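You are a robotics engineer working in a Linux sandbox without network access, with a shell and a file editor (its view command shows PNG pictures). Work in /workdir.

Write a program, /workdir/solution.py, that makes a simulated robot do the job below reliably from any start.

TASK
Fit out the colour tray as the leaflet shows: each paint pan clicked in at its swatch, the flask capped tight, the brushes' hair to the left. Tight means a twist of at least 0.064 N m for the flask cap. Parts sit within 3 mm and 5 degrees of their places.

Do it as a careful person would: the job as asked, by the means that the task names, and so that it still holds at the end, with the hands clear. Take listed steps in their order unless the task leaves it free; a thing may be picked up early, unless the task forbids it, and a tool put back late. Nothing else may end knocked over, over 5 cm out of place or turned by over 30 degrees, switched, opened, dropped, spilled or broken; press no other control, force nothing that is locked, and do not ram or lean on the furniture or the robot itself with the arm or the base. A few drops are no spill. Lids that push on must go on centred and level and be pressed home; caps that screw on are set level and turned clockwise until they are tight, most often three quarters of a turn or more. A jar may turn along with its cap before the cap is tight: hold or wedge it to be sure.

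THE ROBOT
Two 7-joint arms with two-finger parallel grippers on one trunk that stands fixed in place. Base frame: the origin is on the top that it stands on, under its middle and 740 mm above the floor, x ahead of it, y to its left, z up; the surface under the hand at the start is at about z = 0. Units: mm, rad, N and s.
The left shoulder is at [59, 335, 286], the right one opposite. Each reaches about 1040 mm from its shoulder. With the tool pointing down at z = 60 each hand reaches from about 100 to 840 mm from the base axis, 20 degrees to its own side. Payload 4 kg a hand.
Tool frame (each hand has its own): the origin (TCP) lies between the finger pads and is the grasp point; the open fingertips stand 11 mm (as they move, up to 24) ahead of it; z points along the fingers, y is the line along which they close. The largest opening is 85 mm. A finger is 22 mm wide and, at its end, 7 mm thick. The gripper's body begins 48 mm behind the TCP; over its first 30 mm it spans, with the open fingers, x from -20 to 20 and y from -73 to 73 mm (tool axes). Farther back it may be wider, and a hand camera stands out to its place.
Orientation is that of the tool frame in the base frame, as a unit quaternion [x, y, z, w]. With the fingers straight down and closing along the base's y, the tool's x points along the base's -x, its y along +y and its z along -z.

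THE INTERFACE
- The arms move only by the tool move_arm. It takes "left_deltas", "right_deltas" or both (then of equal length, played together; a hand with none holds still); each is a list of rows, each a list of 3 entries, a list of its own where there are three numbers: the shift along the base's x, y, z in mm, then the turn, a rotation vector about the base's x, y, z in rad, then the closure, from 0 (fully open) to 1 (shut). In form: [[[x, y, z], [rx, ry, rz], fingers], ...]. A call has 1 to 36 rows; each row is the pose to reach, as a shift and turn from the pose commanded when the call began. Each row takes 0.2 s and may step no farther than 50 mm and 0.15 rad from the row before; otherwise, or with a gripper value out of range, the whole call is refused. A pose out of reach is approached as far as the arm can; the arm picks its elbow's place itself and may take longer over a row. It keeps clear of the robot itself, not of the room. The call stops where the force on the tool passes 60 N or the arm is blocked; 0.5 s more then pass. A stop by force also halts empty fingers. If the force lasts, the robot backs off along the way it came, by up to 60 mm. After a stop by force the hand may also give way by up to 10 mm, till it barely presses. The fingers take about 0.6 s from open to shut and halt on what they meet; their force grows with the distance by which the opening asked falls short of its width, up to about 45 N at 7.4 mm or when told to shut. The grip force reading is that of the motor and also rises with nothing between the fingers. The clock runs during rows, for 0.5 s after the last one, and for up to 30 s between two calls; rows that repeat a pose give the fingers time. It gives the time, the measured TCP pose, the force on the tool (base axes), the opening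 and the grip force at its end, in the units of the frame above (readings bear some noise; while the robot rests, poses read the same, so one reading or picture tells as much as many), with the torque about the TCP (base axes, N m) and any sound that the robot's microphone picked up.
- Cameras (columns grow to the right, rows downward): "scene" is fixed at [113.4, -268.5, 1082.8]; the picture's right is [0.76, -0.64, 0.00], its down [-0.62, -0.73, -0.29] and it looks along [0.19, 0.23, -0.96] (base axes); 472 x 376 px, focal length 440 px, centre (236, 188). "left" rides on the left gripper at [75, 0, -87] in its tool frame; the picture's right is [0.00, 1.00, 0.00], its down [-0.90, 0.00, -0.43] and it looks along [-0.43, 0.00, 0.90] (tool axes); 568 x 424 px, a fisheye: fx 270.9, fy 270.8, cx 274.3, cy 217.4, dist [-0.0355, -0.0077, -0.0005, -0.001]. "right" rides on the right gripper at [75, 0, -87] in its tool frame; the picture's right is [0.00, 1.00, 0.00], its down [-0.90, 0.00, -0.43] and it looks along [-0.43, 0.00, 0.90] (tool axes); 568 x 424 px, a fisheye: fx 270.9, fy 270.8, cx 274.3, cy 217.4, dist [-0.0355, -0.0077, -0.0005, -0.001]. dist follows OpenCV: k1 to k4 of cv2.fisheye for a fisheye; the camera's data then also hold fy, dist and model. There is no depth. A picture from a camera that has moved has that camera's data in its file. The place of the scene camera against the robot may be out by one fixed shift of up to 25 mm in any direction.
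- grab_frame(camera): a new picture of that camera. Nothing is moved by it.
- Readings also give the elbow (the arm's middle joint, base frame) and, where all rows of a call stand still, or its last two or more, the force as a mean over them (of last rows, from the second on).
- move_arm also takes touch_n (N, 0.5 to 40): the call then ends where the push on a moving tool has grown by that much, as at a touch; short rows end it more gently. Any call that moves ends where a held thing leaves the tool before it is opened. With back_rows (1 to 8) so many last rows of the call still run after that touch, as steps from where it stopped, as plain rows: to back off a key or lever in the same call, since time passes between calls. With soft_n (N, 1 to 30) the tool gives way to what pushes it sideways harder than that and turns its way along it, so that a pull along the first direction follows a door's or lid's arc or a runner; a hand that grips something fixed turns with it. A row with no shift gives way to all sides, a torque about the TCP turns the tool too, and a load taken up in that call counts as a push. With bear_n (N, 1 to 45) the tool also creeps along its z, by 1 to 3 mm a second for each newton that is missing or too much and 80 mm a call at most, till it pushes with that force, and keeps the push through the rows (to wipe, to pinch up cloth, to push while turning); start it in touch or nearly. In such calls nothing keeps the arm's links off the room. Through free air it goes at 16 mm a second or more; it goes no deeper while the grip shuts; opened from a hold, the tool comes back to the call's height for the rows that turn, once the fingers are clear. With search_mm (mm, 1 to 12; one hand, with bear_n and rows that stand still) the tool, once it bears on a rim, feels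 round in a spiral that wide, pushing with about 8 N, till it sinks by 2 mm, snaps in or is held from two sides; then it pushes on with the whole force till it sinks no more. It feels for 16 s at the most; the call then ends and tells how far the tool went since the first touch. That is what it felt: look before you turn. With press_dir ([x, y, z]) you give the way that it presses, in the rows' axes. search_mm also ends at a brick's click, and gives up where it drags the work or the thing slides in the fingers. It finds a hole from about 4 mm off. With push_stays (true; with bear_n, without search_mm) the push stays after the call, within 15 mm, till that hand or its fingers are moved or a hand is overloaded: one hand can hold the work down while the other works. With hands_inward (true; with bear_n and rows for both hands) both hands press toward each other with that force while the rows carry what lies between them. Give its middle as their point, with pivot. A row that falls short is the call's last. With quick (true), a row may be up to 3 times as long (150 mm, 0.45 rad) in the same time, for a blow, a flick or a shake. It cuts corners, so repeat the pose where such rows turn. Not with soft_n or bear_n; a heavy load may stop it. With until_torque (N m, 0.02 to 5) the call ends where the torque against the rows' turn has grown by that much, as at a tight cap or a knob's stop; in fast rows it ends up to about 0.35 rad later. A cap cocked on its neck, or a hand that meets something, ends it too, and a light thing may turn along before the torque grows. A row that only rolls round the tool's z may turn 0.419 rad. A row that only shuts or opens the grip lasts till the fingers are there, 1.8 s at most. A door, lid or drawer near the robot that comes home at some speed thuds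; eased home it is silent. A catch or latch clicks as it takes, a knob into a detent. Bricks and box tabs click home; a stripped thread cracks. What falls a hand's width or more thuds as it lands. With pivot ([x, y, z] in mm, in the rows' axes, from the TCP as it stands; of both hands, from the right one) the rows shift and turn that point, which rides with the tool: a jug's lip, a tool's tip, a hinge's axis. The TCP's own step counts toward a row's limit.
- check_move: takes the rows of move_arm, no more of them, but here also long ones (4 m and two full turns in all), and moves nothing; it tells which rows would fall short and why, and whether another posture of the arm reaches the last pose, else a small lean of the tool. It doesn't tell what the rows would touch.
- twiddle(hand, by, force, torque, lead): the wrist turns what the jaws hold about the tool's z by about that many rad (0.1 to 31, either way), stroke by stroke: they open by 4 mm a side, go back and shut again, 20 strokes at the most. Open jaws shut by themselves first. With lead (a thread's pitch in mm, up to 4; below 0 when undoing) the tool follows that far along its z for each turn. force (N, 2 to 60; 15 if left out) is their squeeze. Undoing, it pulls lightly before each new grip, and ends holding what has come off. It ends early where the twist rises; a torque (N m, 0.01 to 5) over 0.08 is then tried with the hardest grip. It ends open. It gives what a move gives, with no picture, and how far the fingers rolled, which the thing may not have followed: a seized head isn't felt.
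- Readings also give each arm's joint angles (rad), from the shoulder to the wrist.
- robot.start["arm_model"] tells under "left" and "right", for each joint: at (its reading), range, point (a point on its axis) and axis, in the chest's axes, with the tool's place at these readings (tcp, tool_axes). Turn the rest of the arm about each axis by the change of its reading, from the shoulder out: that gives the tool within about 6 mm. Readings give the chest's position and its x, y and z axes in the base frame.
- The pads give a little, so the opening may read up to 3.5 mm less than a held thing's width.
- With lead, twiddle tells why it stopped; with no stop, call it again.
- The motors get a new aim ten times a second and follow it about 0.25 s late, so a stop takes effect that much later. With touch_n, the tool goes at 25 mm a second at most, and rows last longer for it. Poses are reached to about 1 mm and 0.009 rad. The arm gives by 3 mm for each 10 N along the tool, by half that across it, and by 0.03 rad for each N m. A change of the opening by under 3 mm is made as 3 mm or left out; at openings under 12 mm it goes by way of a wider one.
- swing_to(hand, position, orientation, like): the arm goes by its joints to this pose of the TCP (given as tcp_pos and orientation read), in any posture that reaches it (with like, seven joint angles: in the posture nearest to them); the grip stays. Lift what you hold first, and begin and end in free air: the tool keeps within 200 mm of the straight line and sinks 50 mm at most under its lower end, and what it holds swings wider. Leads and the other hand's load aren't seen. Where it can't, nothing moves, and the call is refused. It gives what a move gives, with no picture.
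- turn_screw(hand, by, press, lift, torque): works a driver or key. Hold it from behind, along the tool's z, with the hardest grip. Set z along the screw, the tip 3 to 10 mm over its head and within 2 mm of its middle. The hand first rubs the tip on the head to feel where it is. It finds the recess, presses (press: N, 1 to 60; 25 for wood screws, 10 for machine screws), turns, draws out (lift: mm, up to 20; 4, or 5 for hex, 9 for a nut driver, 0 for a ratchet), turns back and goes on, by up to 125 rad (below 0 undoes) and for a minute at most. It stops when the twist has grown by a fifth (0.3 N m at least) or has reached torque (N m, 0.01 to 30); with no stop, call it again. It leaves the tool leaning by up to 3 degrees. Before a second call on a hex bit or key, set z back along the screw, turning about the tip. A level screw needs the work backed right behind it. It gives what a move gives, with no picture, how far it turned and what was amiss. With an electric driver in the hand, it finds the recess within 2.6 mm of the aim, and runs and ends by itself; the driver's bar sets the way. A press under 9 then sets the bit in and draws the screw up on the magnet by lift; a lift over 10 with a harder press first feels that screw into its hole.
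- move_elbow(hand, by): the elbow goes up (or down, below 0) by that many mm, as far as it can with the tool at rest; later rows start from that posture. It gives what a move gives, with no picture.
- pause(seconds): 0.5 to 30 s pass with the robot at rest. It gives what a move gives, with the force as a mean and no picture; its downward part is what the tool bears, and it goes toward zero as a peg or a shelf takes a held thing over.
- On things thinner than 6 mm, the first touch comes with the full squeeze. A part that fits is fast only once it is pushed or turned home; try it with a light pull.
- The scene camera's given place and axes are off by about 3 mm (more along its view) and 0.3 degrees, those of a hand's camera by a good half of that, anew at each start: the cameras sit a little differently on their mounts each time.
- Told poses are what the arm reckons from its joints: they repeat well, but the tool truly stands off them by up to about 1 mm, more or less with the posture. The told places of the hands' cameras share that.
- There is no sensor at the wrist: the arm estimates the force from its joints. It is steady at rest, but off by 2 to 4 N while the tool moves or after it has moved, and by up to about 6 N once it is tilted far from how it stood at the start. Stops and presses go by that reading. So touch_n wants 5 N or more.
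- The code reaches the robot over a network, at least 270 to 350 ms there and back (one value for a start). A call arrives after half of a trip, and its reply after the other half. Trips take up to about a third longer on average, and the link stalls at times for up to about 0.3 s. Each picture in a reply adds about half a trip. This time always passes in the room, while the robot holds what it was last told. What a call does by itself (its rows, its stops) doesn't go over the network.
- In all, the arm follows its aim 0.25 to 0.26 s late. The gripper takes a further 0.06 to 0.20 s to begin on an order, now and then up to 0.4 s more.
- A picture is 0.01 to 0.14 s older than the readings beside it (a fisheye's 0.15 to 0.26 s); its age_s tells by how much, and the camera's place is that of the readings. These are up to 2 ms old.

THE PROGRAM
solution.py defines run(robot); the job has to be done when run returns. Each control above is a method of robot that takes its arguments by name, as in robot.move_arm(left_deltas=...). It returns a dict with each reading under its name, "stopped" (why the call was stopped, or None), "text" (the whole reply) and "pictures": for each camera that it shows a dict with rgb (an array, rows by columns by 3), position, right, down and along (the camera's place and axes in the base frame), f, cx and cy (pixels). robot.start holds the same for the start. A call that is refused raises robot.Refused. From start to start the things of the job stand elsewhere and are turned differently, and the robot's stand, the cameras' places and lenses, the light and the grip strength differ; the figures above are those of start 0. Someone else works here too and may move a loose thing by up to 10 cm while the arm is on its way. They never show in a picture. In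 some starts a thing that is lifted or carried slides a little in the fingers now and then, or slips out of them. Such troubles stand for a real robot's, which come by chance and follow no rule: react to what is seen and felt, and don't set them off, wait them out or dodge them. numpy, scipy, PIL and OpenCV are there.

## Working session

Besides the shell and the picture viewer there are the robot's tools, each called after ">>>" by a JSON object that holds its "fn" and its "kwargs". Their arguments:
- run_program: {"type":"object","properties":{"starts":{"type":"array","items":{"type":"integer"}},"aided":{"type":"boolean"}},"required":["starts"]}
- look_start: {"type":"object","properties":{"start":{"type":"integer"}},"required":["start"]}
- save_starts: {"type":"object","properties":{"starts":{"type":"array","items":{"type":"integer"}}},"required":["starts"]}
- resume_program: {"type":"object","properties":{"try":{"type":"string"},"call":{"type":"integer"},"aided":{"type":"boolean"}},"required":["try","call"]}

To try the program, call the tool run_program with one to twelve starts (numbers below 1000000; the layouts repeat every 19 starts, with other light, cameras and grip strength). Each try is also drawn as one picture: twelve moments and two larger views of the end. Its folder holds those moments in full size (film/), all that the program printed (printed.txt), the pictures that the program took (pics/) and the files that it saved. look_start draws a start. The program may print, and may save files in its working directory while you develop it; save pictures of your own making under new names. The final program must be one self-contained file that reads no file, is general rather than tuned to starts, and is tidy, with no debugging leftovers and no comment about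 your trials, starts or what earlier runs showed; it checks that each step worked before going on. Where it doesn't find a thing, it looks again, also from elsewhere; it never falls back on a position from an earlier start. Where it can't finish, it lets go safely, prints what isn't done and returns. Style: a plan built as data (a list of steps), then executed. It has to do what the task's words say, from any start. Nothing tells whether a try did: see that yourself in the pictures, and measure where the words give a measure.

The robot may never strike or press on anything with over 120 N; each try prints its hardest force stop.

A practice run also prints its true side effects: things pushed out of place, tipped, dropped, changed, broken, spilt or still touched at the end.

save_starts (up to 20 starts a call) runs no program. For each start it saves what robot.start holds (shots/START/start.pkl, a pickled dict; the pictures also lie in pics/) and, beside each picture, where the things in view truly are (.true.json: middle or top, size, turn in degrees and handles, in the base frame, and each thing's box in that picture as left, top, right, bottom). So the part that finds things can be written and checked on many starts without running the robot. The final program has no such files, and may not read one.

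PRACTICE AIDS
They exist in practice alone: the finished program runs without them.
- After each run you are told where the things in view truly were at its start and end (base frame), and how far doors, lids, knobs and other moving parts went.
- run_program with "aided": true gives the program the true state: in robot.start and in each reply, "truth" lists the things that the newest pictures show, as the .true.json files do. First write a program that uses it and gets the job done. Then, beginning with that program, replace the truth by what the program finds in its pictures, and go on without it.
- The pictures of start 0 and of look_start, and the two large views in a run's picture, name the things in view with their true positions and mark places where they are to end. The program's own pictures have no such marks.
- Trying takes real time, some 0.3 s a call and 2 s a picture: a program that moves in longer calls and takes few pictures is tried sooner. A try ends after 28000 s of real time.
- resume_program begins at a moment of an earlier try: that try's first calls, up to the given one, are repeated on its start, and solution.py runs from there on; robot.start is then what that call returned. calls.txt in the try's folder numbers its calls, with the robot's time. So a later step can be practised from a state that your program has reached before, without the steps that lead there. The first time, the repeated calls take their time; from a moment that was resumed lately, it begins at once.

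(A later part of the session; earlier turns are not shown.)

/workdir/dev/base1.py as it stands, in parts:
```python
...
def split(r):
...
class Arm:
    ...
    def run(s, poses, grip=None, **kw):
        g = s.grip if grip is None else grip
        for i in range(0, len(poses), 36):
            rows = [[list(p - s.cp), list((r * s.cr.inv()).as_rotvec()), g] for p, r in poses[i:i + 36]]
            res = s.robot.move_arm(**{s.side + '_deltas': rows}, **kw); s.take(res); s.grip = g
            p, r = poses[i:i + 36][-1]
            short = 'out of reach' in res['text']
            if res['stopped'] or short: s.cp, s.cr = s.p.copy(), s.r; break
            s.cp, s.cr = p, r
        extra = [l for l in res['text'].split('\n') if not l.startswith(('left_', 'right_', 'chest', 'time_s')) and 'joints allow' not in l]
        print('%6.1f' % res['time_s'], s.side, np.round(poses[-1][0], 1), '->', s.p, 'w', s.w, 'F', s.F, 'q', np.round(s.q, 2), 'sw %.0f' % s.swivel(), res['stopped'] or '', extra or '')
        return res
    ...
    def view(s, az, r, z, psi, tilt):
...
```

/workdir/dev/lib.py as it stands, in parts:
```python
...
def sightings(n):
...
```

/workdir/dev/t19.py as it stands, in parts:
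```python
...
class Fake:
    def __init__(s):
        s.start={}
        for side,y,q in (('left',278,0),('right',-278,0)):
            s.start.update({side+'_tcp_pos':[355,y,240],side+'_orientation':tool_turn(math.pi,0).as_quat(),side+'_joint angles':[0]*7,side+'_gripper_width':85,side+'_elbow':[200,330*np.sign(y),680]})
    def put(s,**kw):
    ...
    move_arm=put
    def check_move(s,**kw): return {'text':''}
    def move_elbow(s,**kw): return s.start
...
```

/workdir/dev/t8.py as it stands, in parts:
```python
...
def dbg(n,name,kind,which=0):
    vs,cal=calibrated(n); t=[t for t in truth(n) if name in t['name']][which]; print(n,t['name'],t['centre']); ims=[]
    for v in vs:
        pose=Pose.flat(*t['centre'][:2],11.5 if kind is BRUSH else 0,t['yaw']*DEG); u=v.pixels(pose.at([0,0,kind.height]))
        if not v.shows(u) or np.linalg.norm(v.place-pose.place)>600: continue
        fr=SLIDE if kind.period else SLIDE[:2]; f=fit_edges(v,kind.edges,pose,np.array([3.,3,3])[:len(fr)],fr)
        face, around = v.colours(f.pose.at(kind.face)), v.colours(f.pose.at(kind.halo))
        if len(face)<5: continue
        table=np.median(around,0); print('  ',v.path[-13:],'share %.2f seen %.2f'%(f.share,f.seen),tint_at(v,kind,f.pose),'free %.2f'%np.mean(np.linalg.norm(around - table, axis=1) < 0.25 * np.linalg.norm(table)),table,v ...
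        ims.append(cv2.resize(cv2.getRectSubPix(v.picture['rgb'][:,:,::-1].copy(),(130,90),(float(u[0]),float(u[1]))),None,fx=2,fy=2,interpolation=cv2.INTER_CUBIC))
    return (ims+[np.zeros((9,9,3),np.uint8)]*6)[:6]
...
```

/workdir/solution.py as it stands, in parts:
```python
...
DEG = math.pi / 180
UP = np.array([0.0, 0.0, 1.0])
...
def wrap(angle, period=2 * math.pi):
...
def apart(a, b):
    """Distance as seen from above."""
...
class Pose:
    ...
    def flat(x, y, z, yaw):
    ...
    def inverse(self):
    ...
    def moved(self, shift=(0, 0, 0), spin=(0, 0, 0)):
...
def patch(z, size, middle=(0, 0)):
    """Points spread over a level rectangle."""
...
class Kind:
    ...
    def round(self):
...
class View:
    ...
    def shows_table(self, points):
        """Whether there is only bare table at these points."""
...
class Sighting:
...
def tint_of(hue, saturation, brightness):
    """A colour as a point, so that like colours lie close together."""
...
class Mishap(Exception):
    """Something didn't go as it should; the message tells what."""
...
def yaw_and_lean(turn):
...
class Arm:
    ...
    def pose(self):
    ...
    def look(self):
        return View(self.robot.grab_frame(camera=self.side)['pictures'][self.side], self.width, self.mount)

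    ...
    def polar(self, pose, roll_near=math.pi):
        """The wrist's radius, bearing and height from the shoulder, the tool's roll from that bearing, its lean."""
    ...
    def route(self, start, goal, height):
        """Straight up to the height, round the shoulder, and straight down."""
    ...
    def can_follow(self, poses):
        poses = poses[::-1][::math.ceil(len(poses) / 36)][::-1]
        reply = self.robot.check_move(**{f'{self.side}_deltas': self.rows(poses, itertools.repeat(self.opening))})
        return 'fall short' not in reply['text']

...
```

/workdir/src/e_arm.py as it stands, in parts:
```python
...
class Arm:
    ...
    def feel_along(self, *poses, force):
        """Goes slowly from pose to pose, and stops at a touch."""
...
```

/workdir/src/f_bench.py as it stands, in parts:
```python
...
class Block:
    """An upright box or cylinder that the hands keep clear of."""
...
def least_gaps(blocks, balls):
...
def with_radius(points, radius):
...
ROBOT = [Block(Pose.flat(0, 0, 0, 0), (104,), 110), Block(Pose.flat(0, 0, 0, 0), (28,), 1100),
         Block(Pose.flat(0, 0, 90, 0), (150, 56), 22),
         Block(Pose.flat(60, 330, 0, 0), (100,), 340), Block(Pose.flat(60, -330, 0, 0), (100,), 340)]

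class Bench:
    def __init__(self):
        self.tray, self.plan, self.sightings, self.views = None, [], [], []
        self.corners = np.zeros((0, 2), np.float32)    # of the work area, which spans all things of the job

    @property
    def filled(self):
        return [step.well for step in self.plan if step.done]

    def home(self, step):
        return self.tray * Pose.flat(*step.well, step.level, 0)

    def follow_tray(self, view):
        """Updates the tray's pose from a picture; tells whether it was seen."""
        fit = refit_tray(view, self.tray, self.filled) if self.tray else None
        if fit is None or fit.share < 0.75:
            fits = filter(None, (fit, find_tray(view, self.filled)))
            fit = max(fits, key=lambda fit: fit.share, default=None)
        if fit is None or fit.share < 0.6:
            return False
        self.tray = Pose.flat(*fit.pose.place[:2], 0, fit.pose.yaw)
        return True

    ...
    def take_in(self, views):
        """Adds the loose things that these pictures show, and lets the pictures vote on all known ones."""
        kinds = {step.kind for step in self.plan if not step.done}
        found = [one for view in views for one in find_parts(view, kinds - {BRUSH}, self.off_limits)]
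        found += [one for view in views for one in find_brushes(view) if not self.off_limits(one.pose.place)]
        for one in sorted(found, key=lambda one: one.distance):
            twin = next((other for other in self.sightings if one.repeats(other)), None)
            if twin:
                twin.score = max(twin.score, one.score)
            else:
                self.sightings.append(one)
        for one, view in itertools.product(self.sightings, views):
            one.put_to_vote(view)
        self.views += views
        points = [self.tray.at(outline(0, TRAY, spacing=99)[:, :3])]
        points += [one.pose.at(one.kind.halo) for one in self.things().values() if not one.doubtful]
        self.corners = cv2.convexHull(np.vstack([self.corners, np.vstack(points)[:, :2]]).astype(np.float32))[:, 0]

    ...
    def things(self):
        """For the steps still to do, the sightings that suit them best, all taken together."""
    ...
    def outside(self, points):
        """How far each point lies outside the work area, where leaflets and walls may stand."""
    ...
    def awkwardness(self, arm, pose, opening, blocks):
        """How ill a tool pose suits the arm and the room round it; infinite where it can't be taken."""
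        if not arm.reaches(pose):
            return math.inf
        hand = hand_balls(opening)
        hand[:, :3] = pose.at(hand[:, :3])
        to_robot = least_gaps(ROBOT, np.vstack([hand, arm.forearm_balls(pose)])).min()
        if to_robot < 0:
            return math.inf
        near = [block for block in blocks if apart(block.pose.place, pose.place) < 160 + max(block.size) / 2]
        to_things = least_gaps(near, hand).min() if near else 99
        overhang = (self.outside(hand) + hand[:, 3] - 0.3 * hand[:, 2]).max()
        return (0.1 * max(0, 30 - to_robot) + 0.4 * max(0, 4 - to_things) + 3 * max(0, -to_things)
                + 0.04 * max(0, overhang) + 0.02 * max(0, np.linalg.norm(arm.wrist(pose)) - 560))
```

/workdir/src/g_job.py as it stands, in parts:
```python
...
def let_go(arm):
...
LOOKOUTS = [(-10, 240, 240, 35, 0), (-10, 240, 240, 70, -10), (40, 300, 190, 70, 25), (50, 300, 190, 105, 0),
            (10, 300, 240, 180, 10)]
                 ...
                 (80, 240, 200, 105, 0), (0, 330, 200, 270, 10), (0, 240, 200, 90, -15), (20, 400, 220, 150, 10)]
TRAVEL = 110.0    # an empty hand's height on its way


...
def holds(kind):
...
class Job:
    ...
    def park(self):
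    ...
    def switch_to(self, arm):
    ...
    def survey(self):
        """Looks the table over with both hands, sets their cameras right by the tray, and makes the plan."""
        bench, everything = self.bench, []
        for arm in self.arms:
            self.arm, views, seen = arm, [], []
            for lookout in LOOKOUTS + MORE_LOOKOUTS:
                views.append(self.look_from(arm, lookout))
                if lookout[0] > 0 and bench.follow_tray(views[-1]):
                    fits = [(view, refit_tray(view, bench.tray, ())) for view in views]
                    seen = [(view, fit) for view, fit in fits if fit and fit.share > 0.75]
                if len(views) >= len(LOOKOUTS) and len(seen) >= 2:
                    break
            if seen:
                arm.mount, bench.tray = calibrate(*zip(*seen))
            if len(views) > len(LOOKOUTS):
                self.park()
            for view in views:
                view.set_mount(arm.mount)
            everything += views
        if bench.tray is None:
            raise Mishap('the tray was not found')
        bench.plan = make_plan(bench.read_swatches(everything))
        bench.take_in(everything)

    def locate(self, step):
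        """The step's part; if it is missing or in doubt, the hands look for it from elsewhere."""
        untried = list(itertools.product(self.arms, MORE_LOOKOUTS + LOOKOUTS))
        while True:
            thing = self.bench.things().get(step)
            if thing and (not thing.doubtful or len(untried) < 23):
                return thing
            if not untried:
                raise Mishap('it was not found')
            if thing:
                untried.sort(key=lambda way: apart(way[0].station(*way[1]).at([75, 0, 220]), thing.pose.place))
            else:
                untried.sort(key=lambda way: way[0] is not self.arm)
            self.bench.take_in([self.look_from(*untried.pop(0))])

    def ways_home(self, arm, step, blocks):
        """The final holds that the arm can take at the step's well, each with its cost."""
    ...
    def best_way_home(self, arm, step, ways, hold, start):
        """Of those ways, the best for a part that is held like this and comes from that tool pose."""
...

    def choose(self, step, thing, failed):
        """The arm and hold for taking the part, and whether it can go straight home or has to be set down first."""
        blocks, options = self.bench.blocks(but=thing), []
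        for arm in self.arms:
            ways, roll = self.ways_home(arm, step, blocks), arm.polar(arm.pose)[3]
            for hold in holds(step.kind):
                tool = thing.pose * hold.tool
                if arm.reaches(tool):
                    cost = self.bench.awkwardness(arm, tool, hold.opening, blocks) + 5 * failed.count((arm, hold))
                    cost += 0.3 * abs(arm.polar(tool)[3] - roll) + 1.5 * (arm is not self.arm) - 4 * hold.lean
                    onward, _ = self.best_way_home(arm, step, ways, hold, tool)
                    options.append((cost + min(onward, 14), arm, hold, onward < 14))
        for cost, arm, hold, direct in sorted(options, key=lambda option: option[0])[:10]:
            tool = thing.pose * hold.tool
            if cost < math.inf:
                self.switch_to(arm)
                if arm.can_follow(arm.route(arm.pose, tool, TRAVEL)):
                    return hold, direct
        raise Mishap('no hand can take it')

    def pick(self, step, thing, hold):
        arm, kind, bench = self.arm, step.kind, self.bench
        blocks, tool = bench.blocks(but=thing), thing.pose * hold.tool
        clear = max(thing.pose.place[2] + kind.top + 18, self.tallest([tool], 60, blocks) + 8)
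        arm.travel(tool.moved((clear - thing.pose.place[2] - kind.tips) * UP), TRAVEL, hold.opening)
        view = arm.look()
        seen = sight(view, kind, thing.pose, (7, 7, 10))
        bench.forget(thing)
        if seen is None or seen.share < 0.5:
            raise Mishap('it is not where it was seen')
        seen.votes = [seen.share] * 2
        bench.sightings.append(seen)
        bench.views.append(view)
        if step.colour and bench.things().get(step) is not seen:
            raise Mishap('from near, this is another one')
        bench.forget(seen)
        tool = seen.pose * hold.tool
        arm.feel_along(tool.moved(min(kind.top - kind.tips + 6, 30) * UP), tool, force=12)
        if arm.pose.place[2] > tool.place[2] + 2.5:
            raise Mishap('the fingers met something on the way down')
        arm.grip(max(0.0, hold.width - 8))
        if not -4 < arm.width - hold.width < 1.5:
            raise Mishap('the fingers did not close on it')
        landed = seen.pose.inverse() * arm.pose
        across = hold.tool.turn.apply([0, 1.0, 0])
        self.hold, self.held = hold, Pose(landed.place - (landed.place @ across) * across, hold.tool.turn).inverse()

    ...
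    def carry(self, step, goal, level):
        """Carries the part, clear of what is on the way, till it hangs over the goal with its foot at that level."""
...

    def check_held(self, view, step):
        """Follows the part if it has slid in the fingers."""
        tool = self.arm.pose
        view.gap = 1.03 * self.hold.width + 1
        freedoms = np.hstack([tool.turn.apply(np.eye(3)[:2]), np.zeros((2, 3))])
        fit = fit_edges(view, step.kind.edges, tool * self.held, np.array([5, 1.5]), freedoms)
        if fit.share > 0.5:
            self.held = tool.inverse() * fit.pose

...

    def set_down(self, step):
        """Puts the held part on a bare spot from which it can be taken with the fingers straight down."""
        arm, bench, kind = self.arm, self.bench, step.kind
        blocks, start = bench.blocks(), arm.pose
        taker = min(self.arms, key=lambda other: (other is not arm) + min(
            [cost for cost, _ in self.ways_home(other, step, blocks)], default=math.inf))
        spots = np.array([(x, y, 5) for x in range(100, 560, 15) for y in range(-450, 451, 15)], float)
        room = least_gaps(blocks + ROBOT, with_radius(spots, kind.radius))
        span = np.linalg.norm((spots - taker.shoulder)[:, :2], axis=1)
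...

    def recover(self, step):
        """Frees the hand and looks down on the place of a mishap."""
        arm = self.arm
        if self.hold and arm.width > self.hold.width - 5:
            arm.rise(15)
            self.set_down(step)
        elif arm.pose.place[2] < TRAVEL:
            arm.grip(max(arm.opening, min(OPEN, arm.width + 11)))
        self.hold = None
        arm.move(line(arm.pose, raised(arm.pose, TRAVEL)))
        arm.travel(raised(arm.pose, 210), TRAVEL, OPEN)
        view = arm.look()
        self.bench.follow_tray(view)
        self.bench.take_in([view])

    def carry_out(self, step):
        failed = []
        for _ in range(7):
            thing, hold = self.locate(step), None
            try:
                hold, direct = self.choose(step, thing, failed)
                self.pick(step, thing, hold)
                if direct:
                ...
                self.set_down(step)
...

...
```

```bash
cd /workdir; python - <<'E'
s=open('src/f_bench.py').read()
s=s.replace('''

class Bench:''','''

def parked(outward):
    """The room that an arm takes up while it waits."""
    return [Block(Pose.flat(360, 330 * outward, 220, 0), (200,), 400), Block(Pose.flat(200, 330 * outward, 330, 0), (300, 150), 400)]


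class Bench:''')
s=s.replace("least_gaps(ROBOT, np.vstack(","least_gaps(ROBOT + parked(-arm.outward), np.vstack(")
open('src/f_bench.py','w').write(s)
s=open('src/g_job.py').read()
s=s.replace("""            self.arm, views, seen = arm, [], []
""","""            views, seen = [], []
""").replace("""            if len(views) > len(LOOKOUTS):
                self.park()
""","")
s=s.replace("if thing and (not thing.doubtful or len(untried) < 23):","if thing and not (thing.doubtful and untried):")
a=s.index("    def choose(self"); b=s.index("    def pick(self")
s=s[:a]+'''    def ways_to_take(self, step, pose, blocks, candidates):
        """Rows of cost, arm and hold for taking a part at this pose, and whether it can then go straight home."""
        for arm in self.arms:
            ways, roll = self.ways_home(arm, step, blocks), arm.polar(arm.pose)[3]
            for hold in candidates:
                tool = pose * hold.tool
                cost = self.bench.awkwardness(arm, tool, hold.opening, blocks)
                if cost < math.inf:
                    onward, _ = self.best_way_home(arm, step, ways, hold, tool)
                    cost += 0.3 * abs(arm.polar(tool)[3] - roll) + 2 * (arm is not self.arm) - 4 * hold.lean
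                    yield cost + min(onward, DETOUR), arm, hold, onward < DETOUR

    def choose(self, step, thing, failed):
        """The hold for taking the part, with the right arm at work, and whether it can go straight home."""
        options = self.ways_to_take(step, thing.pose, self.bench.blocks(but=thing), holds(step.kind))
        for _, arm, hold, direct in sorted(options, key=lambda way: way[0] + 5 * failed.count(way[1:3]))[:12]:
            self.switch_to(arm)
            if arm.can_follow(arm.route(arm.pose, thing.pose * hold.tool, TRAVEL)):
                return hold, direct
        raise Mishap('no hand can take it')

'''+s[b:]
s=s.replace("TRAVEL = 110.0    # an empty hand's height on its way","TRAVEL = 110.0    # an empty hand's height on its way\nDETOUR = 14.0     # the cost of setting a part down on the way, on the scale of Bench.awkwardness")
a=s.index("    def set_down(self"); b=s.index("    def recover(self")
s=s[:a]+'''    def free_spots(self, step, blocks):
        """Places on the bare table, well within reach of an arm that can seat the part, the handiest first."""
        bench, kind = self.bench, step.kind
        takers = [arm for arm in self.arms if self.ways_home(arm, step, blocks)] or self.arms
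        spots = np.array([(x, y, 5) for x in range(140, 560, 20) for y in range(-440, 441, 20)], float)
        room = least_gaps(blocks + ROBOT, with_radius(spots, kind.radius))
        stretch = np.min([np.maximum(0, np.abs(np.hypot(*(spots - arm.shoulder).T[:2]) - 430) - 155) + 8 * (arm is not self.arm)
                          for arm in takers], axis=0)
        costs = (0.3 * np.maximum(0, 35 - room) + 0.2 * np.maximum(0, bench.outside(spots) + kind.radius)
                 + 0.3 * stretch + 0.003 * np.linalg.norm(spots - self.arm.pose.place, axis=1))
        found = []
        for k in np.argsort(costs):
            if room[k] > 8 and len(found) < 12 and all(apart(spots[k], other) > 45 for _, other in found):
                area = spots[k] * [1, 1, 0] + patch(0, (2 * kind.radius + 20,) * 2)
                found.append((costs[k] + 4 * (not any(view.shows_table(area) for view in bench.views)), spots[k]))
        return [spot for _, spot in sorted(found, key=lambda row: row[0])]

    def resting_poses(self, step):
        """Poses at which the held part can be set down, first those from which it can go straight home."""
        arm, blocks, others = self.arm, self.bench.blocks(), []
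        roll, final = arm.polar(arm.pose)[3], [hold for hold in holds(step.kind) if hold.final]

        def cost(goal):
            tool = goal * self.held.inverse()
            return self.bench.awkwardness(arm, tool, self.hold.opening, blocks) + 0.5 * abs(arm.polar(tool)[3] - roll)

        for spot in self.free_spots(step, blocks):
            goal = min((Pose.flat(*spot[:2], 0, yaw) for yaw in np.radians(range(0, 360, 30))), key=cost)
            if cost(goal) < 6 and any(way[0] < DETOUR and way[3] for way in self.ways_to_take(step, goal, blocks, final)):
                yield goal
            elif cost(goal) < math.inf:
                others.append(goal)
        yield from others

    def set_down(self, step):
        arm = self.arm
        for goal in self.resting_poses(step):
            tool = goal * self.held.inverse()
            if arm.can_follow(arm.route(arm.pose, tool, TRAVEL)):
                self.carry(step, goal, 20)
                arm.feel_along(tool.moved(-3 * UP), force=6)
                let_go(arm)
                self.hold = None
                tint = tint_of(*step.colour) if step.colour else np.zeros(3)
                self.bench.sightings.append(Sighting(step.kind, goal, tint, 1.0, 0.0, votes=[1.0, 1.0]))
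                return
        raise Mishap('there is no room to set it down')

'''+s[b:]
open('src/g_job.py','w').write(s)
E
cat > dev/wrap.py <<'E'


# ======== development logging
import builtins, time as _time, pickle as _pickle
_LOG = open('log.txt', 'w'); np.set_printoptions(precision=1, suppress=True, linewidth=250)
def log(*a): builtins.print(*a, file=_LOG, flush=True)
def print(*a): builtins.print(*a); log('!!', *a)
_S = {'step': None, 'n': 0, 'rec': []}
class _Robot:
    def __init__(s, r): s.r = r; s.start = r.start; s.Refused = r.Refused
    def __getattr__(s, name):
        def call(**kw):
            r = getattr(s.r, name)(**kw); _S['n'] += 1
            side = next((k.split('_')[0] for k in kw if k.endswith('_deltas')), kw.get('hand', kw.get('camera')))
            if name == 'grab_frame':
                st = _S['step']; key = st.name.split()[0] if st and st.colour else st.kind.name if st else 'tray'
                tr = [(t['name'][:8], t['centre'], t['yaw'], t['tilt']) for t in r.get('truth', []) if key in t['name'] or 'tray' in t['name']]
                log(f"#{_S['n']} pic {side}", tr or ''); _S['pic'] = r['pictures'][side]; _S['truth'] = r.get('truth'); return r
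            if name == 'check_move':
                if 'fall short' in r['text']: log(f"#{_S['n']} check", r['text'][:200])
                return r
            rows = kw.get(side + '_deltas', [])
            extra = [l[:160] for l in r['text'].split('\n') if not l.startswith(('left_', 'right_', 'chest', 'time_s', 'stopped')) and 'joints allow' not in l]
            yl = np.degrees(yaw_and_lean(Rot.from_quat(r[side + '_orientation'])))
            log(f"#{_S['n']} {r['time_s']:.1f} {side[0]} {'' if name == 'move_arm' else name}{len(rows)}", {k: v for k, v in kw.items() if not k.endswith('_deltas')} or '', np.array(r[side + '_tcp_pos']), yl, 'w', r[side + '_gripper_width'], 'F', np.array(r[side + '_force']), 'Mz', r[side + '_moment'][2], (r['stopped'] or '')[:150].replace('the force on the tool changed by as much as was asked', 'touch').split('; the commanded')[0], extra or '')
            return r
        return call
def _wrap(cls, name, before=None, after=None):
    f = getattr(cls, name)
    def g(self, *a, **k):
        m = before(self, *a) if before else None
        r = f(self, *a, **k)
        if after: after(self, r, m, *a)
        return r
    setattr(cls, name, g)
def _p(p): return '%s %.1f' % (p.place, p.yaw / DEG)
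def _start(self, step): _S['step'] = step; log('==', step.name, 'cpu %.0f' % _time.process_time())
_wrap(Job, 'carry_out', _start)
_wrap(Job, 'choose', after=lambda s, r, m, step, thing, *a: log('   take', _p(thing.pose), 'q%.2f' % thing.quality, thing.support, s.arm.side, 'w', r[0].width, 'lean %.0f' % (r[0].lean / DEG), 'direct' if r[1] else 'staged'))
_wrap(Bench, 'take_in', after=lambda s, r, m, v: log('   things', '; '.join('%s %d,%d q%d/%d%s' % (k.name[:7], *t.pose.place[:2], 100 * t.quality, t.support, '?' if t.doubtful else '') for k, t in s.things().items()), 'MISSING', [k.name for k in s.plan if not k.done and k not in s.things()]))
_wrap(Job, 'survey', after=lambda s, r, m: log('   mounts', [a.mount for a in s.arms], _p(s.bench.tray)))
def _ch(s, view, step):
    _S['rec'].append(dict(n=_S['n'], pic=_S['pic'], truth=_S['truth'], step=step.name, kind=step.kind.name, mount=s.arm.mount, width=s.arm.width, hw=s.hold.width, tool=(s.arm.pose.place, s.arm.pose.turn.as_quat()), held=(s.held.place, s.held.turn.as_quat()), tray=(s.bench.tray.place, s.bench.tray.yaw)))
    return s.held
_wrap(Job, 'check_held', _ch, lambda s, r, m, view, step: log('   held', m.place, '->', s.held.place, 'part at', _p(s.arm.pose * s.held), 'tray', _p(s.bench.tray)))
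_refit = refit_tray
def refit_tray(view, pose, filled):
    f = _refit(view, pose, filled); _S['fit'] = f; return f
_wrap(Bench, 'follow_tray', after=lambda s, r, m, v: log('   tray', r, _S['fit'] and 'share %.2f seen %.2f dz %.1f' % (_S['fit'].share, _S['fit'].seen, _S['fit'].pose.place[2])))
_sight = sight
def sight(view, kind, pose, reach=(3, 3, 6), score=0.9):
    r = _sight(view, kind, pose, reach, score)
    if reach[0] > 5: log('   sight', r and (_p(r.pose), 'share %.2f' % r.share, np.round(r.tint * 100)))
    return r
_run = run
def run(robot):
    try: _run(_Robot(robot))
    finally: _pickle.dump(_S['rec'], open('held.pkl', 'wb')); log('cpu %.0f' % _time.process_time())
E
cat > dev/build.sh <<'E'
#!/bin/sh
# dev/build.sh [extra files]: solution.py with logging;  dev/build.sh final: without
cd /workdir
if [ "$1" = final ]; then cat src/*.py > solution.py; else cat src/*.py dev/wrap.py "$@" > solution.py; fi
python -c "import ast;ast.parse(open('solution.py').read())"
E
chmod +x dev/build.sh; dev/build.sh
(timeout 570 python dev/t19.py 0 1 5 6 > v/o1.txt 2>&1 & timeout 570 python dev/t19.py 8 12 13 15 > v/o2.txt 2>&1; wait); cat v/o1.txt v/o2.txt
```

```text
0 9s+7s rows 958 orange(120,162)r aw1.6 | red pa(510,105)r aw1.6 | pink p(262,130)r | blue p(108,108)r aw1.9 | teal p(238,248)l 16°->(180,0) | teal p(180,0)l | grey p?(147,62)l | eraser(181,-158)l | front (145,-268)r 29°->(180,-80) | front (180,-80)r | flask(258,-341)r 16°->(340,-340) | flask(340,-340)r | flask (191,-343)r 23°->(340,-340) | flask (340,-340)r
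1 8s+7s rows 1051 orange(23,255)l 36° aw7.8->(140,60) | orange(140,60)l aw2.1 | pink p(274,269)l 8°->(340,320) | pink p(340,320)l | blue p(136,169)r | buff p(206,188)r | grey p(188,226)l 23°->(180,80) | grey p(180,80)l | back c(219,-210)r 16°->(320,-200) | back c(320,-200)r | flask (107,-223)r 29°->(320,-220) | flask (320,-220)r
5 8s+9s rows 1456 orange(-10,280)l 29° aw3.0->(360,280) | orange(360,280)l | pink p(96,177)l 23°->(360,260) | pink p(360,260)l | blue p(156,178)r | teal p(217,229)r 16°->(300,200) | teal p(300,200)l | green (240,286)l 16°->(360,280) | green (360,280)l | buff p(229,167)r | umber (286,289)r 36°->(300,200) | umber (300,200)l | grey p(166,267)l 23°->(340,300) | grey p(340,300)l | eraser(198,-252)l 16°->(400,220) | eraser(400,220)l | mixing(295,-338)l 42°->(320,220) | mixing(320,220)l | back c(149,-458)r 23°->(340,-260) | back c(340,-260)r | flask(12,-109)r 29° aw2.5->(340,-260) | flask(340,-260)r | flask (184,-388)r 23°->(340,-380) | flask (340,-380)r | blue b(373,-58)l
6 8s+8s rows 1079 orange(224,392)l 16°->(360,320) | orange(360,320)l | pink p(293,288)l 8°->(380,340) | pink p(380,340)l | blue p(167,134)r | teal p(301,355)l 8°->(400,340) | teal p(400,340)l | grey p(144,228)l 23°->(180,-40) | grey p(180,-40)l | mixing(83,-188)r 23° aw1.7->(140,-40) | mixing(140,-40)r | flask(255,-228)r 8°->(320,-220) | flask(320,-220)r | flask (147,-300)r 29°->(320,-240) | flask (320,-240)r
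8 9s+7s rows 1011 orange?(154,378)l 36° aw2.0->(360,320) | orange(360,320)l | pink p(258,275)l 16°->(360,320) | pink p(360,320)l | teal p(218,345)l 16°->(360,320) | teal p(360,320)l | buff p(194,223)l 23°->(140,40) | buff p(140,40)l | grey p(281,328)l 8°->(340,320) | grey p(340,320)l | eraser(500,-98)l aw1.5 | back c(223,-311)r 16°->(340,-300) | back c(349,-204)r | flask(118,-156)l | flask (105,-230)l 16°->(180,-120) | flask (180,-120)l | red brush MISSING | blue b(475,29)l
12 12s+17s rows 1280 orange(0,216)l 36°->(400,140) | orange(400,140)l | pink p(168,124)r | teal p(154,210)l 23°->(400,260) | teal p(400,260)l | grey p(28,120)l 23° aw1.6->(240,120) | grey p(240,120)l | mixing(132,-493)r 36°->(420,100) | mixing(420,100)l | front (300,-319)r 8°->(340,-380) | front (340,-380)r->(340,-380) | front (340,-380)r->(340,-380) | front (340,-380)r->(340,-380) | flask(-26,-105)l 42° aw9.4->(240,120) | flask(240,120)l | flask (20,-231)l 29°->(240,120) | flask (240,120)l | red br?(414,-80)l | blue b(372,-79)l
13 8s+7s rows 1089 orange(102,262)l 36°->(140,60) | orange(140,60)l aw2.1 | pink p(258,303)l 8°->(460,200) | pink p(460,200)l | blue p(87,142)l 23°->(140,60) | blue p(140,60)l | grey p(234,368)l 16°->(380,240) | grey p(380,240)l | eraser(284,-356)r 8°->(480,-120) | eraser(480,-120)r | flask(93,-43)r 23°->(140,20) | flask(140,20)r | flask (221,-220)r 16°->(320,-220) | flask (320,-220)r
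15 9s+6s rows 1021 yellow(248,206)r aw3.2 | orange(86,178)r 16°->(140,180) | orange(140,180)r | red pa(459,131)r | grey p(85,92)r aw3.3 | black (375,128)r | mixing(297,-478)r->(300,160) | mixing(300,160)l | front (124,-266)r 29°->(360,-320) | front (360,-320)r | flask (206,-339)r 23°->(400,-320) | flask (400,-320)r | red br?(505,4)r aw1.9
```

```bash
cd /workdir && ls && wc -l src/*.py && cat dev/build.sh && cat dev/wrap.py && cat src/a_head.py src/b_model.py src/c_view.py
```

```text
ba009.pkl
dev
pics
runs
shots
solution.py
src
start0
tools.py
v
   65 src/a_head.py
  115 src/b_model.py
  130 src/c_view.py
  190 src/d_find.py
  172 src/e_arm.py
  141 src/f_bench.py
  397 src/g_job.py
 1210 total
#!/bin/sh
# dev/build.sh [extra files]: solution.py with logging;  dev/build.sh final: without
cd /workdir
if [ "$1" = final ]; then cat src/*.py > solution.py; else cat src/*.py dev/wrap.py "$@" > solution.py; fi
python -c "import ast;ast.parse(open('solution.py').read())"


# ======== development logging
import builtins, time as _time, pickle as _pickle
_LOG = open('log.txt', 'w'); np.set_printoptions(precision=1, suppress=True, linewidth=250)
def log(*a): builtins.print(*a, file=_LOG, flush=True)
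def print(*a): builtins.print(*a); log('!!', *a)
_S = {'step': None, 'n': 0, 'rec': []}
class _Robot:
    def __init__(s, r): s.r = r; s.start = r.start; s.Refused = r.Refused
    def __getattr__(s, name):
        def call(**kw):
            r = getattr(s.r, name)(**kw); _S['n'] += 1
            side = next((k.split('_')[0] for k in kw if k.endswith('_deltas')), kw.get('hand', kw.get('camera')))
            if name == 'grab_frame':
                st = _S['step']; key = st.name.split()[0] if st and st.colour else st.kind.name if st else 'tray'
                tr = [(t['name'][:8], t['centre'], t['yaw'], t['tilt']) for t in r.get('truth', []) if key in t['name'] or 'tray' in t['name']]
                log(f"#{_S['n']} pic {side}", tr or ''); _S['pic'] = r['pictures'][side]; _S['truth'] = r.get('truth'); return r
            if name == 'check_move':
                if 'fall short' in r['text']: log(f"#{_S['n']} check", r['text'][:200])
                return r
            rows = kw.get(side + '_deltas', [])
            extra = [l[:160] for l in r['text'].split('\n') if not l.startswith(('left_', 'right_', 'chest', 'time_s', 'stopped')) and 'joints allow' not in l]
            yl = np.degrees(yaw_and_lean(Rot.from_quat(r[side + '_orientation'])))
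            log(f"#{_S['n']} {r['time_s']:.1f} {side[0]} {'' if name == 'move_arm' else name}{len(rows)}", {k: v for k, v in kw.items() if not k.endswith('_deltas')} or '', np.array(r[side + '_tcp_pos']), yl, 'w', r[side + '_gripper_width'], 'F', np.array(r[side + '_force']), 'Mz', r[side + '_moment'][2], (r['stopped'] or '')[:150].replace('the force on the tool changed by as much as was asked', 'touch').split('; the commanded')[0], extra or '')
            return r
        return call
def _wrap(cls, name, before=None, after=None):
    f = getattr(cls, name)
    def g(self, *a, **k):
        m = before(self, *a) if before else None
        r = f(self, *a, **k)
        if after: after(self, r, m, *a)
        return r
    setattr(cls, name, g)
def _p(p): return '%s %.1f' % (p.place, p.yaw / DEG)
def _start(self, step): _S['step'] = step; log('==', step.name, 'cpu %.0f' % _time.process_time())
_wrap(Job, 'carry_out', _start)
_wrap(Job, 'choose', after=lambda s, r, m, step, thing, *a: log('   take', _p(thing.pose), 'q%.2f' % thing.quality, thing.support, s.arm.side, 'w', r[0].width, 'lean %.0f' % (r[0].lean / DEG), 'direct' if r[1] else 'staged'))
_wrap(Bench, 'take_in', after=lambda s, r, m, v: log('   things', '; '.join('%s %d,%d q%d/%d%s' % (k.name[:7], *t.pose.place[:2], 100 * t.quality, t.support, '?' if t.doubtful else '') for k, t in s.things().items()), 'MISSING', [k.name for k in s.plan if not k.done and k not in s.things()]))
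_wrap(Job, 'survey', after=lambda s, r, m: log('   mounts', [a.mount for a in s.arms], _p(s.bench.tray)))
def _ch(s, view, step):
    _S['rec'].append(dict(n=_S['n'], pic=_S['pic'], truth=_S['truth'], step=step.name, kind=step.kind.name, mount=s.arm.mount, width=s.arm.width, hw=s.hold.width, tool=(s.arm.pose.place, s.arm.pose.turn.as_quat()), held=(s.held.place, s.held.turn.as_quat()), tray=(s.bench.tray.place, s.bench.tray.yaw)))
    return s.held
_wrap(Job, 'check_held', _ch, lambda s, r, m, view, step: log('   held', m.place, '->', s.held.place, 'part at', _p(s.arm.pose * s.held), 'tray', _p(s.bench.tray)))
_refit = refit_tray
def refit_tray(view, pose, filled):
    f = _refit(view, pose, filled); _S['fit'] = f; return f
_wrap(Bench, 'follow_tray', after=lambda s, r, m, v: log('   tray', r, _S['fit'] and 'share %.2f seen %.2f dz %.1f' % (_S['fit'].share, _S['fit'].seen, _S['fit'].pose.place[2])))
_sight = sight
def sight(view, kind, pose, reach=(3, 3, 6), score=0.9):
    r = _sight(view, kind, pose, reach, score)
    if reach[0] > 5: log('   sight', r and (_p(r.pose), 'share %.2f' % r.share, np.round(r.tint * 100)))
    return r
_run = run
def run(robot):
    try: _run(_Robot(robot))
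    finally: _pickle.dump(_S['rec'], open('held.pkl', 'wb')); log('cpu %.0f' % _time.process_time())
"""Fits out the colour tray: pans, eraser, tile, cups, flask, cap and brushes, in the leaflet's order.

Units are mm, rad, N and s. The tray's own axes are X to the leaflet's right and Y to its back.
"""
import functools
import itertools
import math
from dataclasses import dataclass, field

import cv2
import numpy as np
from scipy.optimize import linear_sum_assignment
from scipy.spatial.transform import Rotation as Rot

DEG = math.pi / 180
UP = np.array([0.0, 0.0, 1.0])


def unit(angle):
    return np.array([math.cos(angle), math.sin(angle), 0.0])


def about_z(angle):
    return Rot.from_rotvec(angle * UP)


def wrap(angle, period=2 * math.pi):
    return (angle + period / 2) % period - period / 2


def heading(vector):
    return math.atan2(vector[1], vector[0])


def apart(a, b):
    """Distance as seen from above."""
    return math.hypot(a[0] - b[0], a[1] - b[1])


@dataclass
class Pose:
    place: np.ndarray
    turn: Rot

    @staticmethod
    def flat(x, y, z, yaw):
        return Pose(np.array([x, y, z], float), about_z(yaw))

    @property
    def yaw(self):
        return heading(self.turn.apply([1.0, 0, 0]))

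    def at(self, points):
        return self.place + self.turn.apply(np.array(points, float))

    def inverse(self):
        return Pose(-self.turn.inv().apply(self.place), self.turn.inv())

    def __mul__(self, other):
        return Pose(self.at(other.place), self.turn * other.turn)

    def moved(self, shift=(0, 0, 0), spin=(0, 0, 0)):
        return Pose(self.place + np.array(shift, float), Rot.from_rotvec(spin) * self.turn)


# ---------------------------------------------------------------- the kit

TRAY = (316, 194)
PLATE, FLOOR = 19.0, 14.0    # heights of the tray's white plate and of its wells' floors
RAIL_TOP, NOTCH = 34.0, 25.0
RAILS = (-90, -12)
BRIGHT, DARK = -1, 1         # an outline's inside against its outside
NEAR, FAR = 1, -1            # the half of an outline that can be told apart


def outline(z, size, inside=0, half=0, middle=(0, 0), spacing=3.0):
    """Rows of point, outward normal, contrast and half along a level circle (one size) or rectangle (two)."""
    if len(size) == 1:
        angles = np.linspace(0, 2 * math.pi, int(math.pi * size[0] / spacing), endpoint=False)
        rows = [(*(unit(a) * size[0] / 2), *unit(a)) for a in angles]
    else:
        rows = []
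        for k in range(4):
            depth, length = size[k % 2] / 2, size[1 - k % 2] - 4
            normal, tangent = unit(k * math.pi / 2), unit((k + 1) * math.pi / 2)
            for t in np.linspace(-length / 2, length / 2, max(2, int(length / spacing) + 1)):
                rows.append((*(normal * depth + tangent * t), *normal))
    return np.array([(x + middle[0], y + middle[1], z, *normal, inside, half) for x, y, _, *normal in rows])


def patch(z, size, middle=(0, 0)):
    """Points spread over a level rectangle."""
    x, y = np.meshgrid(np.linspace(-0.5, 0.5, 7) * size[0], np.linspace(-0.5, 0.5, 7) * size[1])
    return np.stack([x.ravel() + middle[0], y.ravel() + middle[1], np.full(x.size, z)], 1)


def brush_edges():
    """The handle's sides and end, and both ends of the ferrule; the hair points along -x."""
    sides = [(x, 4.5 * side, 4.5, 0, side, 0, 0, 0) for x in range(-22, 48, 4) for side in (-1, 1)]
    ends = [(x, y, z, way, 0, 0, inside, 0) for y in np.linspace(-1.5, 1.5, 6)
            for x, z, way, inside in ((-53.2, 7.5, -1, BRIGHT), (-25, 8.5, 1, BRIGHT), (75, 5, 1, 0))]
    return np.array(sides + ends, float)


@dataclass(eq=False)
class Kind:
    """A sort of part. Its own origin is the middle of its foot."""
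    name: str
    size: tuple          # seen from above: a diameter, or lengths along its x and y
    height: float        # of the top that is seen from above
    symmetry: int        # how many turns about z leave it the same
    edges: np.ndarray
    face: np.ndarray     # points that show its colour
    tips: float          # how far over its foot the fingertips end when it is gripped
    well: tuple = ()
    warm: np.ndarray = None          # points that are brass or brown
    warmth: float = 0.3              # their saturation, at least
    brightness: tuple = (0.2, 9)     # of the face, against the table
    saturation: float = 1.0          # at most
    mottle: float = 1.0              # at most

    @property
    def round(self):
        return len(self.size) == 1

    @property
    def radius(self):
        return np.linalg.norm(self.size) / 2

    @property
    def top(self):
        return self.edges[:, 2].max()

    def halo(self):
        """Points all round it, a little way off."""
        return outline(self.height, tuple(length + 22 for length in self.size), spacing=5)[:, :3]


PAN = Kind('pan', (19, 30), 11, 2,
           np.vstack([outline(11, (16.5, 27.5), DARK, spacing=2), outline(11, (19.2, 30.2), BRIGHT, spacing=2)]),
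           patch(11, (10, 17)), 6.0, (19.8, 30.8), mottle=0.15)
ERASER = Kind('eraser', (22, 34), 16, 2, outline(15.7, (22, 34), spacing=2), patch(16, (13, 22)), 7.5, (23.2, 35.2),
              brightness=(1.3, 2.6), saturation=0.25, mottle=0.05)
TILE = Kind('tile', (100, 48), 15, 2, outline(14.7, (100, 48), BRIGHT), patch(15, (80, 36)), 7.0, (101.3, 49.1),
            brightness=(1.5, 9), saturation=0.2)
CUP = Kind('cup', (37.5,), 28, 12,
           np.vstack([outline(28, (37.8,), BRIGHT, spacing=2), outline(28, (33,), DARK, spacing=2)]),
           patch(28, (22, 22)), 12.0, (33.1,), warm=patch(28, (22, 22)))
FLASK = Kind('flask', (34, 34), 42, 4,
             np.vstack([outline(41.5, (33.7, 33.7), 0, FAR), outline(52, (18,), BRIGHT, spacing=2),
                        outline(0.5, (33.7, 33.7), DARK, NEAR)]),
             outline(42, (27, 27), spacing=2)[:, :3], 18.0, (35.2, 35.2),
             warm=patch(52, (11, 11)), brightness=(0, 1.5), saturation=0.5)
CAP = Kind('cap', (25.5,), 13, 12,
           np.vstack([outline(12.7, (25.3,), spacing=2), outline(0.3, (25.5,), DARK, NEAR)]),
           patch(13, (14, 14)), 3.0, warm=patch(13, (14, 14)), mottle=0.085)
BRUSH = Kind('brush', (150, 9), 9, 1, brush_edges(), patch(5, (70, 5), (15, 0)), -1.0,
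             warm=patch(5, (6, 1), (-58, 0)), warmth=0.1)

# Hue (degrees), saturation and brightness against the grey table.
PAINTS = {
    'yellow': (51, 0.46, 1.62), 'orange': (23, 0.52, 1.57), 'red': (2, 0.68, 1.66), 'pink': (338, 0.30, 1.54),
    'purple': (270, 0.60, 1.54), 'blue': (229, 0.59, 1.47), 'teal': (185, 0.61, 1.43), 'green': (100, 0.61, 1.31),
    'buff': (39, 0.27, 1.55), 'umber': (18, 0.54, 1.05), 'grey': (217, 0.12, 1.27), 'black': (225, 0.11, 0.49)}

PAN_WELLS = [(-132 + 29 * k, y) for y in (55, 1) for k in range(6)]
SWATCHES = [(x, 83.4 if y > 30 else -22.4) for x, y in PAN_WELLS]
WELLS = {**{well: PAN for well in PAN_WELLS},
         (62, 2): ERASER, (94, -60): TILE, (122, 60): CUP, (122, 2): CUP, (62, 60): FLASK}


def tray_edges(filled):
    parts = [outline(PLATE, (306.4, 184.3), BRIGHT, spacing=7)]
    parts += [outline(PLATE, kind.well, DARK, middle=well, spacing=6)
              for well, kind in WELLS.items() if well not in filled]
    parts += [outline(PLATE, (21.8, 9.8), DARK, middle=swatch, spacing=8) for swatch in SWATCHES]
    return np.vstack(parts)


# ---------------------------------------------------------------- pictures and edge fits

class View:
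    """A hand camera's picture, with its lens and the part of it that the gripper leaves free."""

    def __init__(self, picture, opening, mount):
        self.picture = picture
        self.image = cv2.GaussianBlur(picture['rgb'].astype(np.float32), (0, 0), 0.6)
        self.focal, self.centre = np.array([[picture['f'], picture['fy']], [picture['cx'], picture['cy']]])
        self.gap, self.flank = 1.93 * (opening / 2 - 2), 2.6 * (opening / 2 + 22)
        self.set_mount(mount)

    def grey(self):
        """The colour of the table, which is the commonest of the dull colours in the picture."""
        colours = self.image[4:240:4, 100:460:4].reshape(-1, 3)
        dull = (np.ptp(colours, axis=1) < 0.4 * colours.max(1)) & (colours.min(1) > 40) & (colours.max(1) < 215)
        return np.median(colours[dull] if dull.any() else colours, 0) + 1

    def set_mount(self, mount):
        """Corrects the told camera by a shift (mm) and a turn (mrad) in its own axes."""
        told = np.array([self.picture[key] for key in ('right', 'down', 'along')], float)
        self.place = np.array(self.picture['position'], float) + mount[:3] @ told
        self.axes = Rot.from_rotvec(mount[3:] / 1000).as_matrix().T @ told

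    def pixels(self, points):
        q = (points - self.place) @ self.axes.T
        across = np.hypot(q[..., 0], q[..., 1]) + 1e-9
        angle = np.minimum(np.arctan2(across, q[..., 2]), 1.3)
        bent = angle * np.polyval([*self.picture['dist'][::-1], 1], angle * angle)
        return self.centre + self.focal * q[..., :2] * (bent / across)[..., None]

    def shows(self, pixels):
        side, row = np.abs(pixels[..., 0] - self.centre[0]), pixels[..., 1]
        inside = (row > 3) & (np.hypot(side, row - self.centre[1]) < 266)
        return inside & ((row < 240) | ((side < self.gap) & (row < 330)) | ((side > self.flank) & (row < 290)))

    def covers(self, points):
        """Whether these points show, and from near enough."""
        return np.linalg.norm(points.mean(0) - self.place) < 480 and self.shows(self.pixels(points)).mean() > 0.95

    def shows_table(self, points):
        """Whether there is only bare table at these points."""
        if not self.covers(points):
            return False
        colours = self.colours(points) / self.grey
        light = colours.max(1)
        return np.mean((np.ptp(colours, axis=1) < 0.25 * light) & (light > 0.5) & (light < 1.35)) > 0.98

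    def sample(self, pixels):
        pixels = pixels.astype(np.float32)
        return cv2.remap(self.image, pixels[..., 0], pixels[..., 1], cv2.INTER_LINEAR)

    def colours(self, points):
        """The colours at those of the points that show."""
        pixels = self.pixels(points)
        pixels = pixels[self.shows(pixels)]
        return self.sample(pixels[None])[0] if len(pixels) else np.zeros((0, 3))

    def from_above(self, middle, half, z, step):
        """The plane at height z as a square picture (columns along x, rows along y), and where it is valid."""
        ticks = np.arange(-half, half + step / 2, step)
        x, y = np.meshgrid(middle[0] + ticks, middle[1] + ticks)
        points = np.dstack([x, y, np.full_like(x, z)])
        pixels = self.pixels(points)
        return self.sample(pixels), self.shows(pixels), points


SLIDE = np.eye(6)[[0, 1, 5]] * [[1], [1], [DEG]]
SLIDE_AND_RISE = np.vstack([SLIDE, np.eye(6)[2]])


@dataclass
class Fit:
    pose: Pose
    share: float = 0.0
    seen: float = 0.0
    matches: tuple = ()


def robust_step(slopes, misses, stiffness):
    """The step that best takes up the misses, little swayed by outliers and held back by a prior."""
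    step = np.zeros(slopes.shape[1])
    for scale in (1.5, 0.8, 0.5, 0.5):
        weighted = slopes.T / (1 + ((misses - slopes @ step) / scale) ** 2)
        step = np.linalg.solve(weighted @ slopes + np.diag(stiffness), weighted @ misses)
    return step


def fit_edges(view, edges, pose, reach, freedoms=SLIDE):
    """Lays a model's edges on the picture's. Each freedom is a shift and a turn; the first ones are searched."""
    for stage in range(3):
        points, outward = pose.at(edges[:, :3]), pose.turn.apply(edges[:, 3:6])
        pixels = view.pixels(points)
        facing = np.sign(((view.place - points) * outward).sum(1))
        wanted = edges[:, 7] * facing >= 0
        used = wanted & view.shows(pixels)
        if used.sum() < 8:
            return Fit(pose)
        points, outward, pixels, model = points[used], outward[used], pixels[used], edges[used]
        along = view.pixels(points + np.cross(pose.turn.apply(UP), outward)) - pixels
        normal = along[:, ::-1] * [1, -1] / np.linalg.norm(along, axis=1)[:, None]
        normal *= np.sign(((view.pixels(points + outward) - pixels) * normal).sum(1))[:, None]
        slopes = np.stack([((view.pixels(points + f[:3] + np.cross(f[3:], points - pose.place)) - pixels)
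                            * normal).sum(1) for f in freedoms], 1)
        searched = slopes[:, :len(reach)]
        span = int(2 * (np.abs(searched) @ reach).max()) + 2 if stage == 0 else 3
        profile = view.sample(pixels[:, None] + normal[:, None] * (np.arange(-span - 2, span + 3) / 2)[:, None])
        rise = profile[:, 4:] - profile[:, :-4]
        strength = np.linalg.norm(rise, axis=2) * (rise.sum(2) * model[:, 6:7] >= 0)
        rows = np.arange(len(points))
        if stage == 0:
            counts = np.clip(np.abs(searched).max(0) * reach / 1.2, 1, 12).astype(int)
            grid = np.array(list(itertools.product(*[np.linspace(-r, r, 2 * n + 1) for r, n in zip(reach, counts)])))
            index = np.rint(2 * grid @ searched.T).astype(int) + span
            gain = np.sqrt(np.minimum(strength, 150))[rows, index].mean(1)
            step = np.zeros(len(freedoms))
            step[:len(reach)] = grid[np.argmax(gain * (1 - 0.03 * ((grid / reach) ** 2).sum(1)))]
        else:
            peak = np.clip(strength.argmax(1), 1, 2 * span - 1)
            before, top, after = (strength[rows, peak + k] for k in (-1, 0, 1))
            misses = (peak - span + np.clip((before - after) / (2 * (before - 2 * top + after) - 1e-6), -1, 1)) / 2
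            good = (top > 14) & (top >= before) & (top >= after)
            step = robust_step(slopes[good], misses[good], np.full(len(freedoms), 0.3))
            good &= np.abs(misses - slopes @ step) < 0.9
        pose = pose.moved(*np.split(step @ freedoms, 2))
    matches = model[good, :3], (pixels + normal * misses[:, None])[good], normal[good]
    return Fit(pose, good.mean(), used.sum() / wanted.sum(), matches)
```

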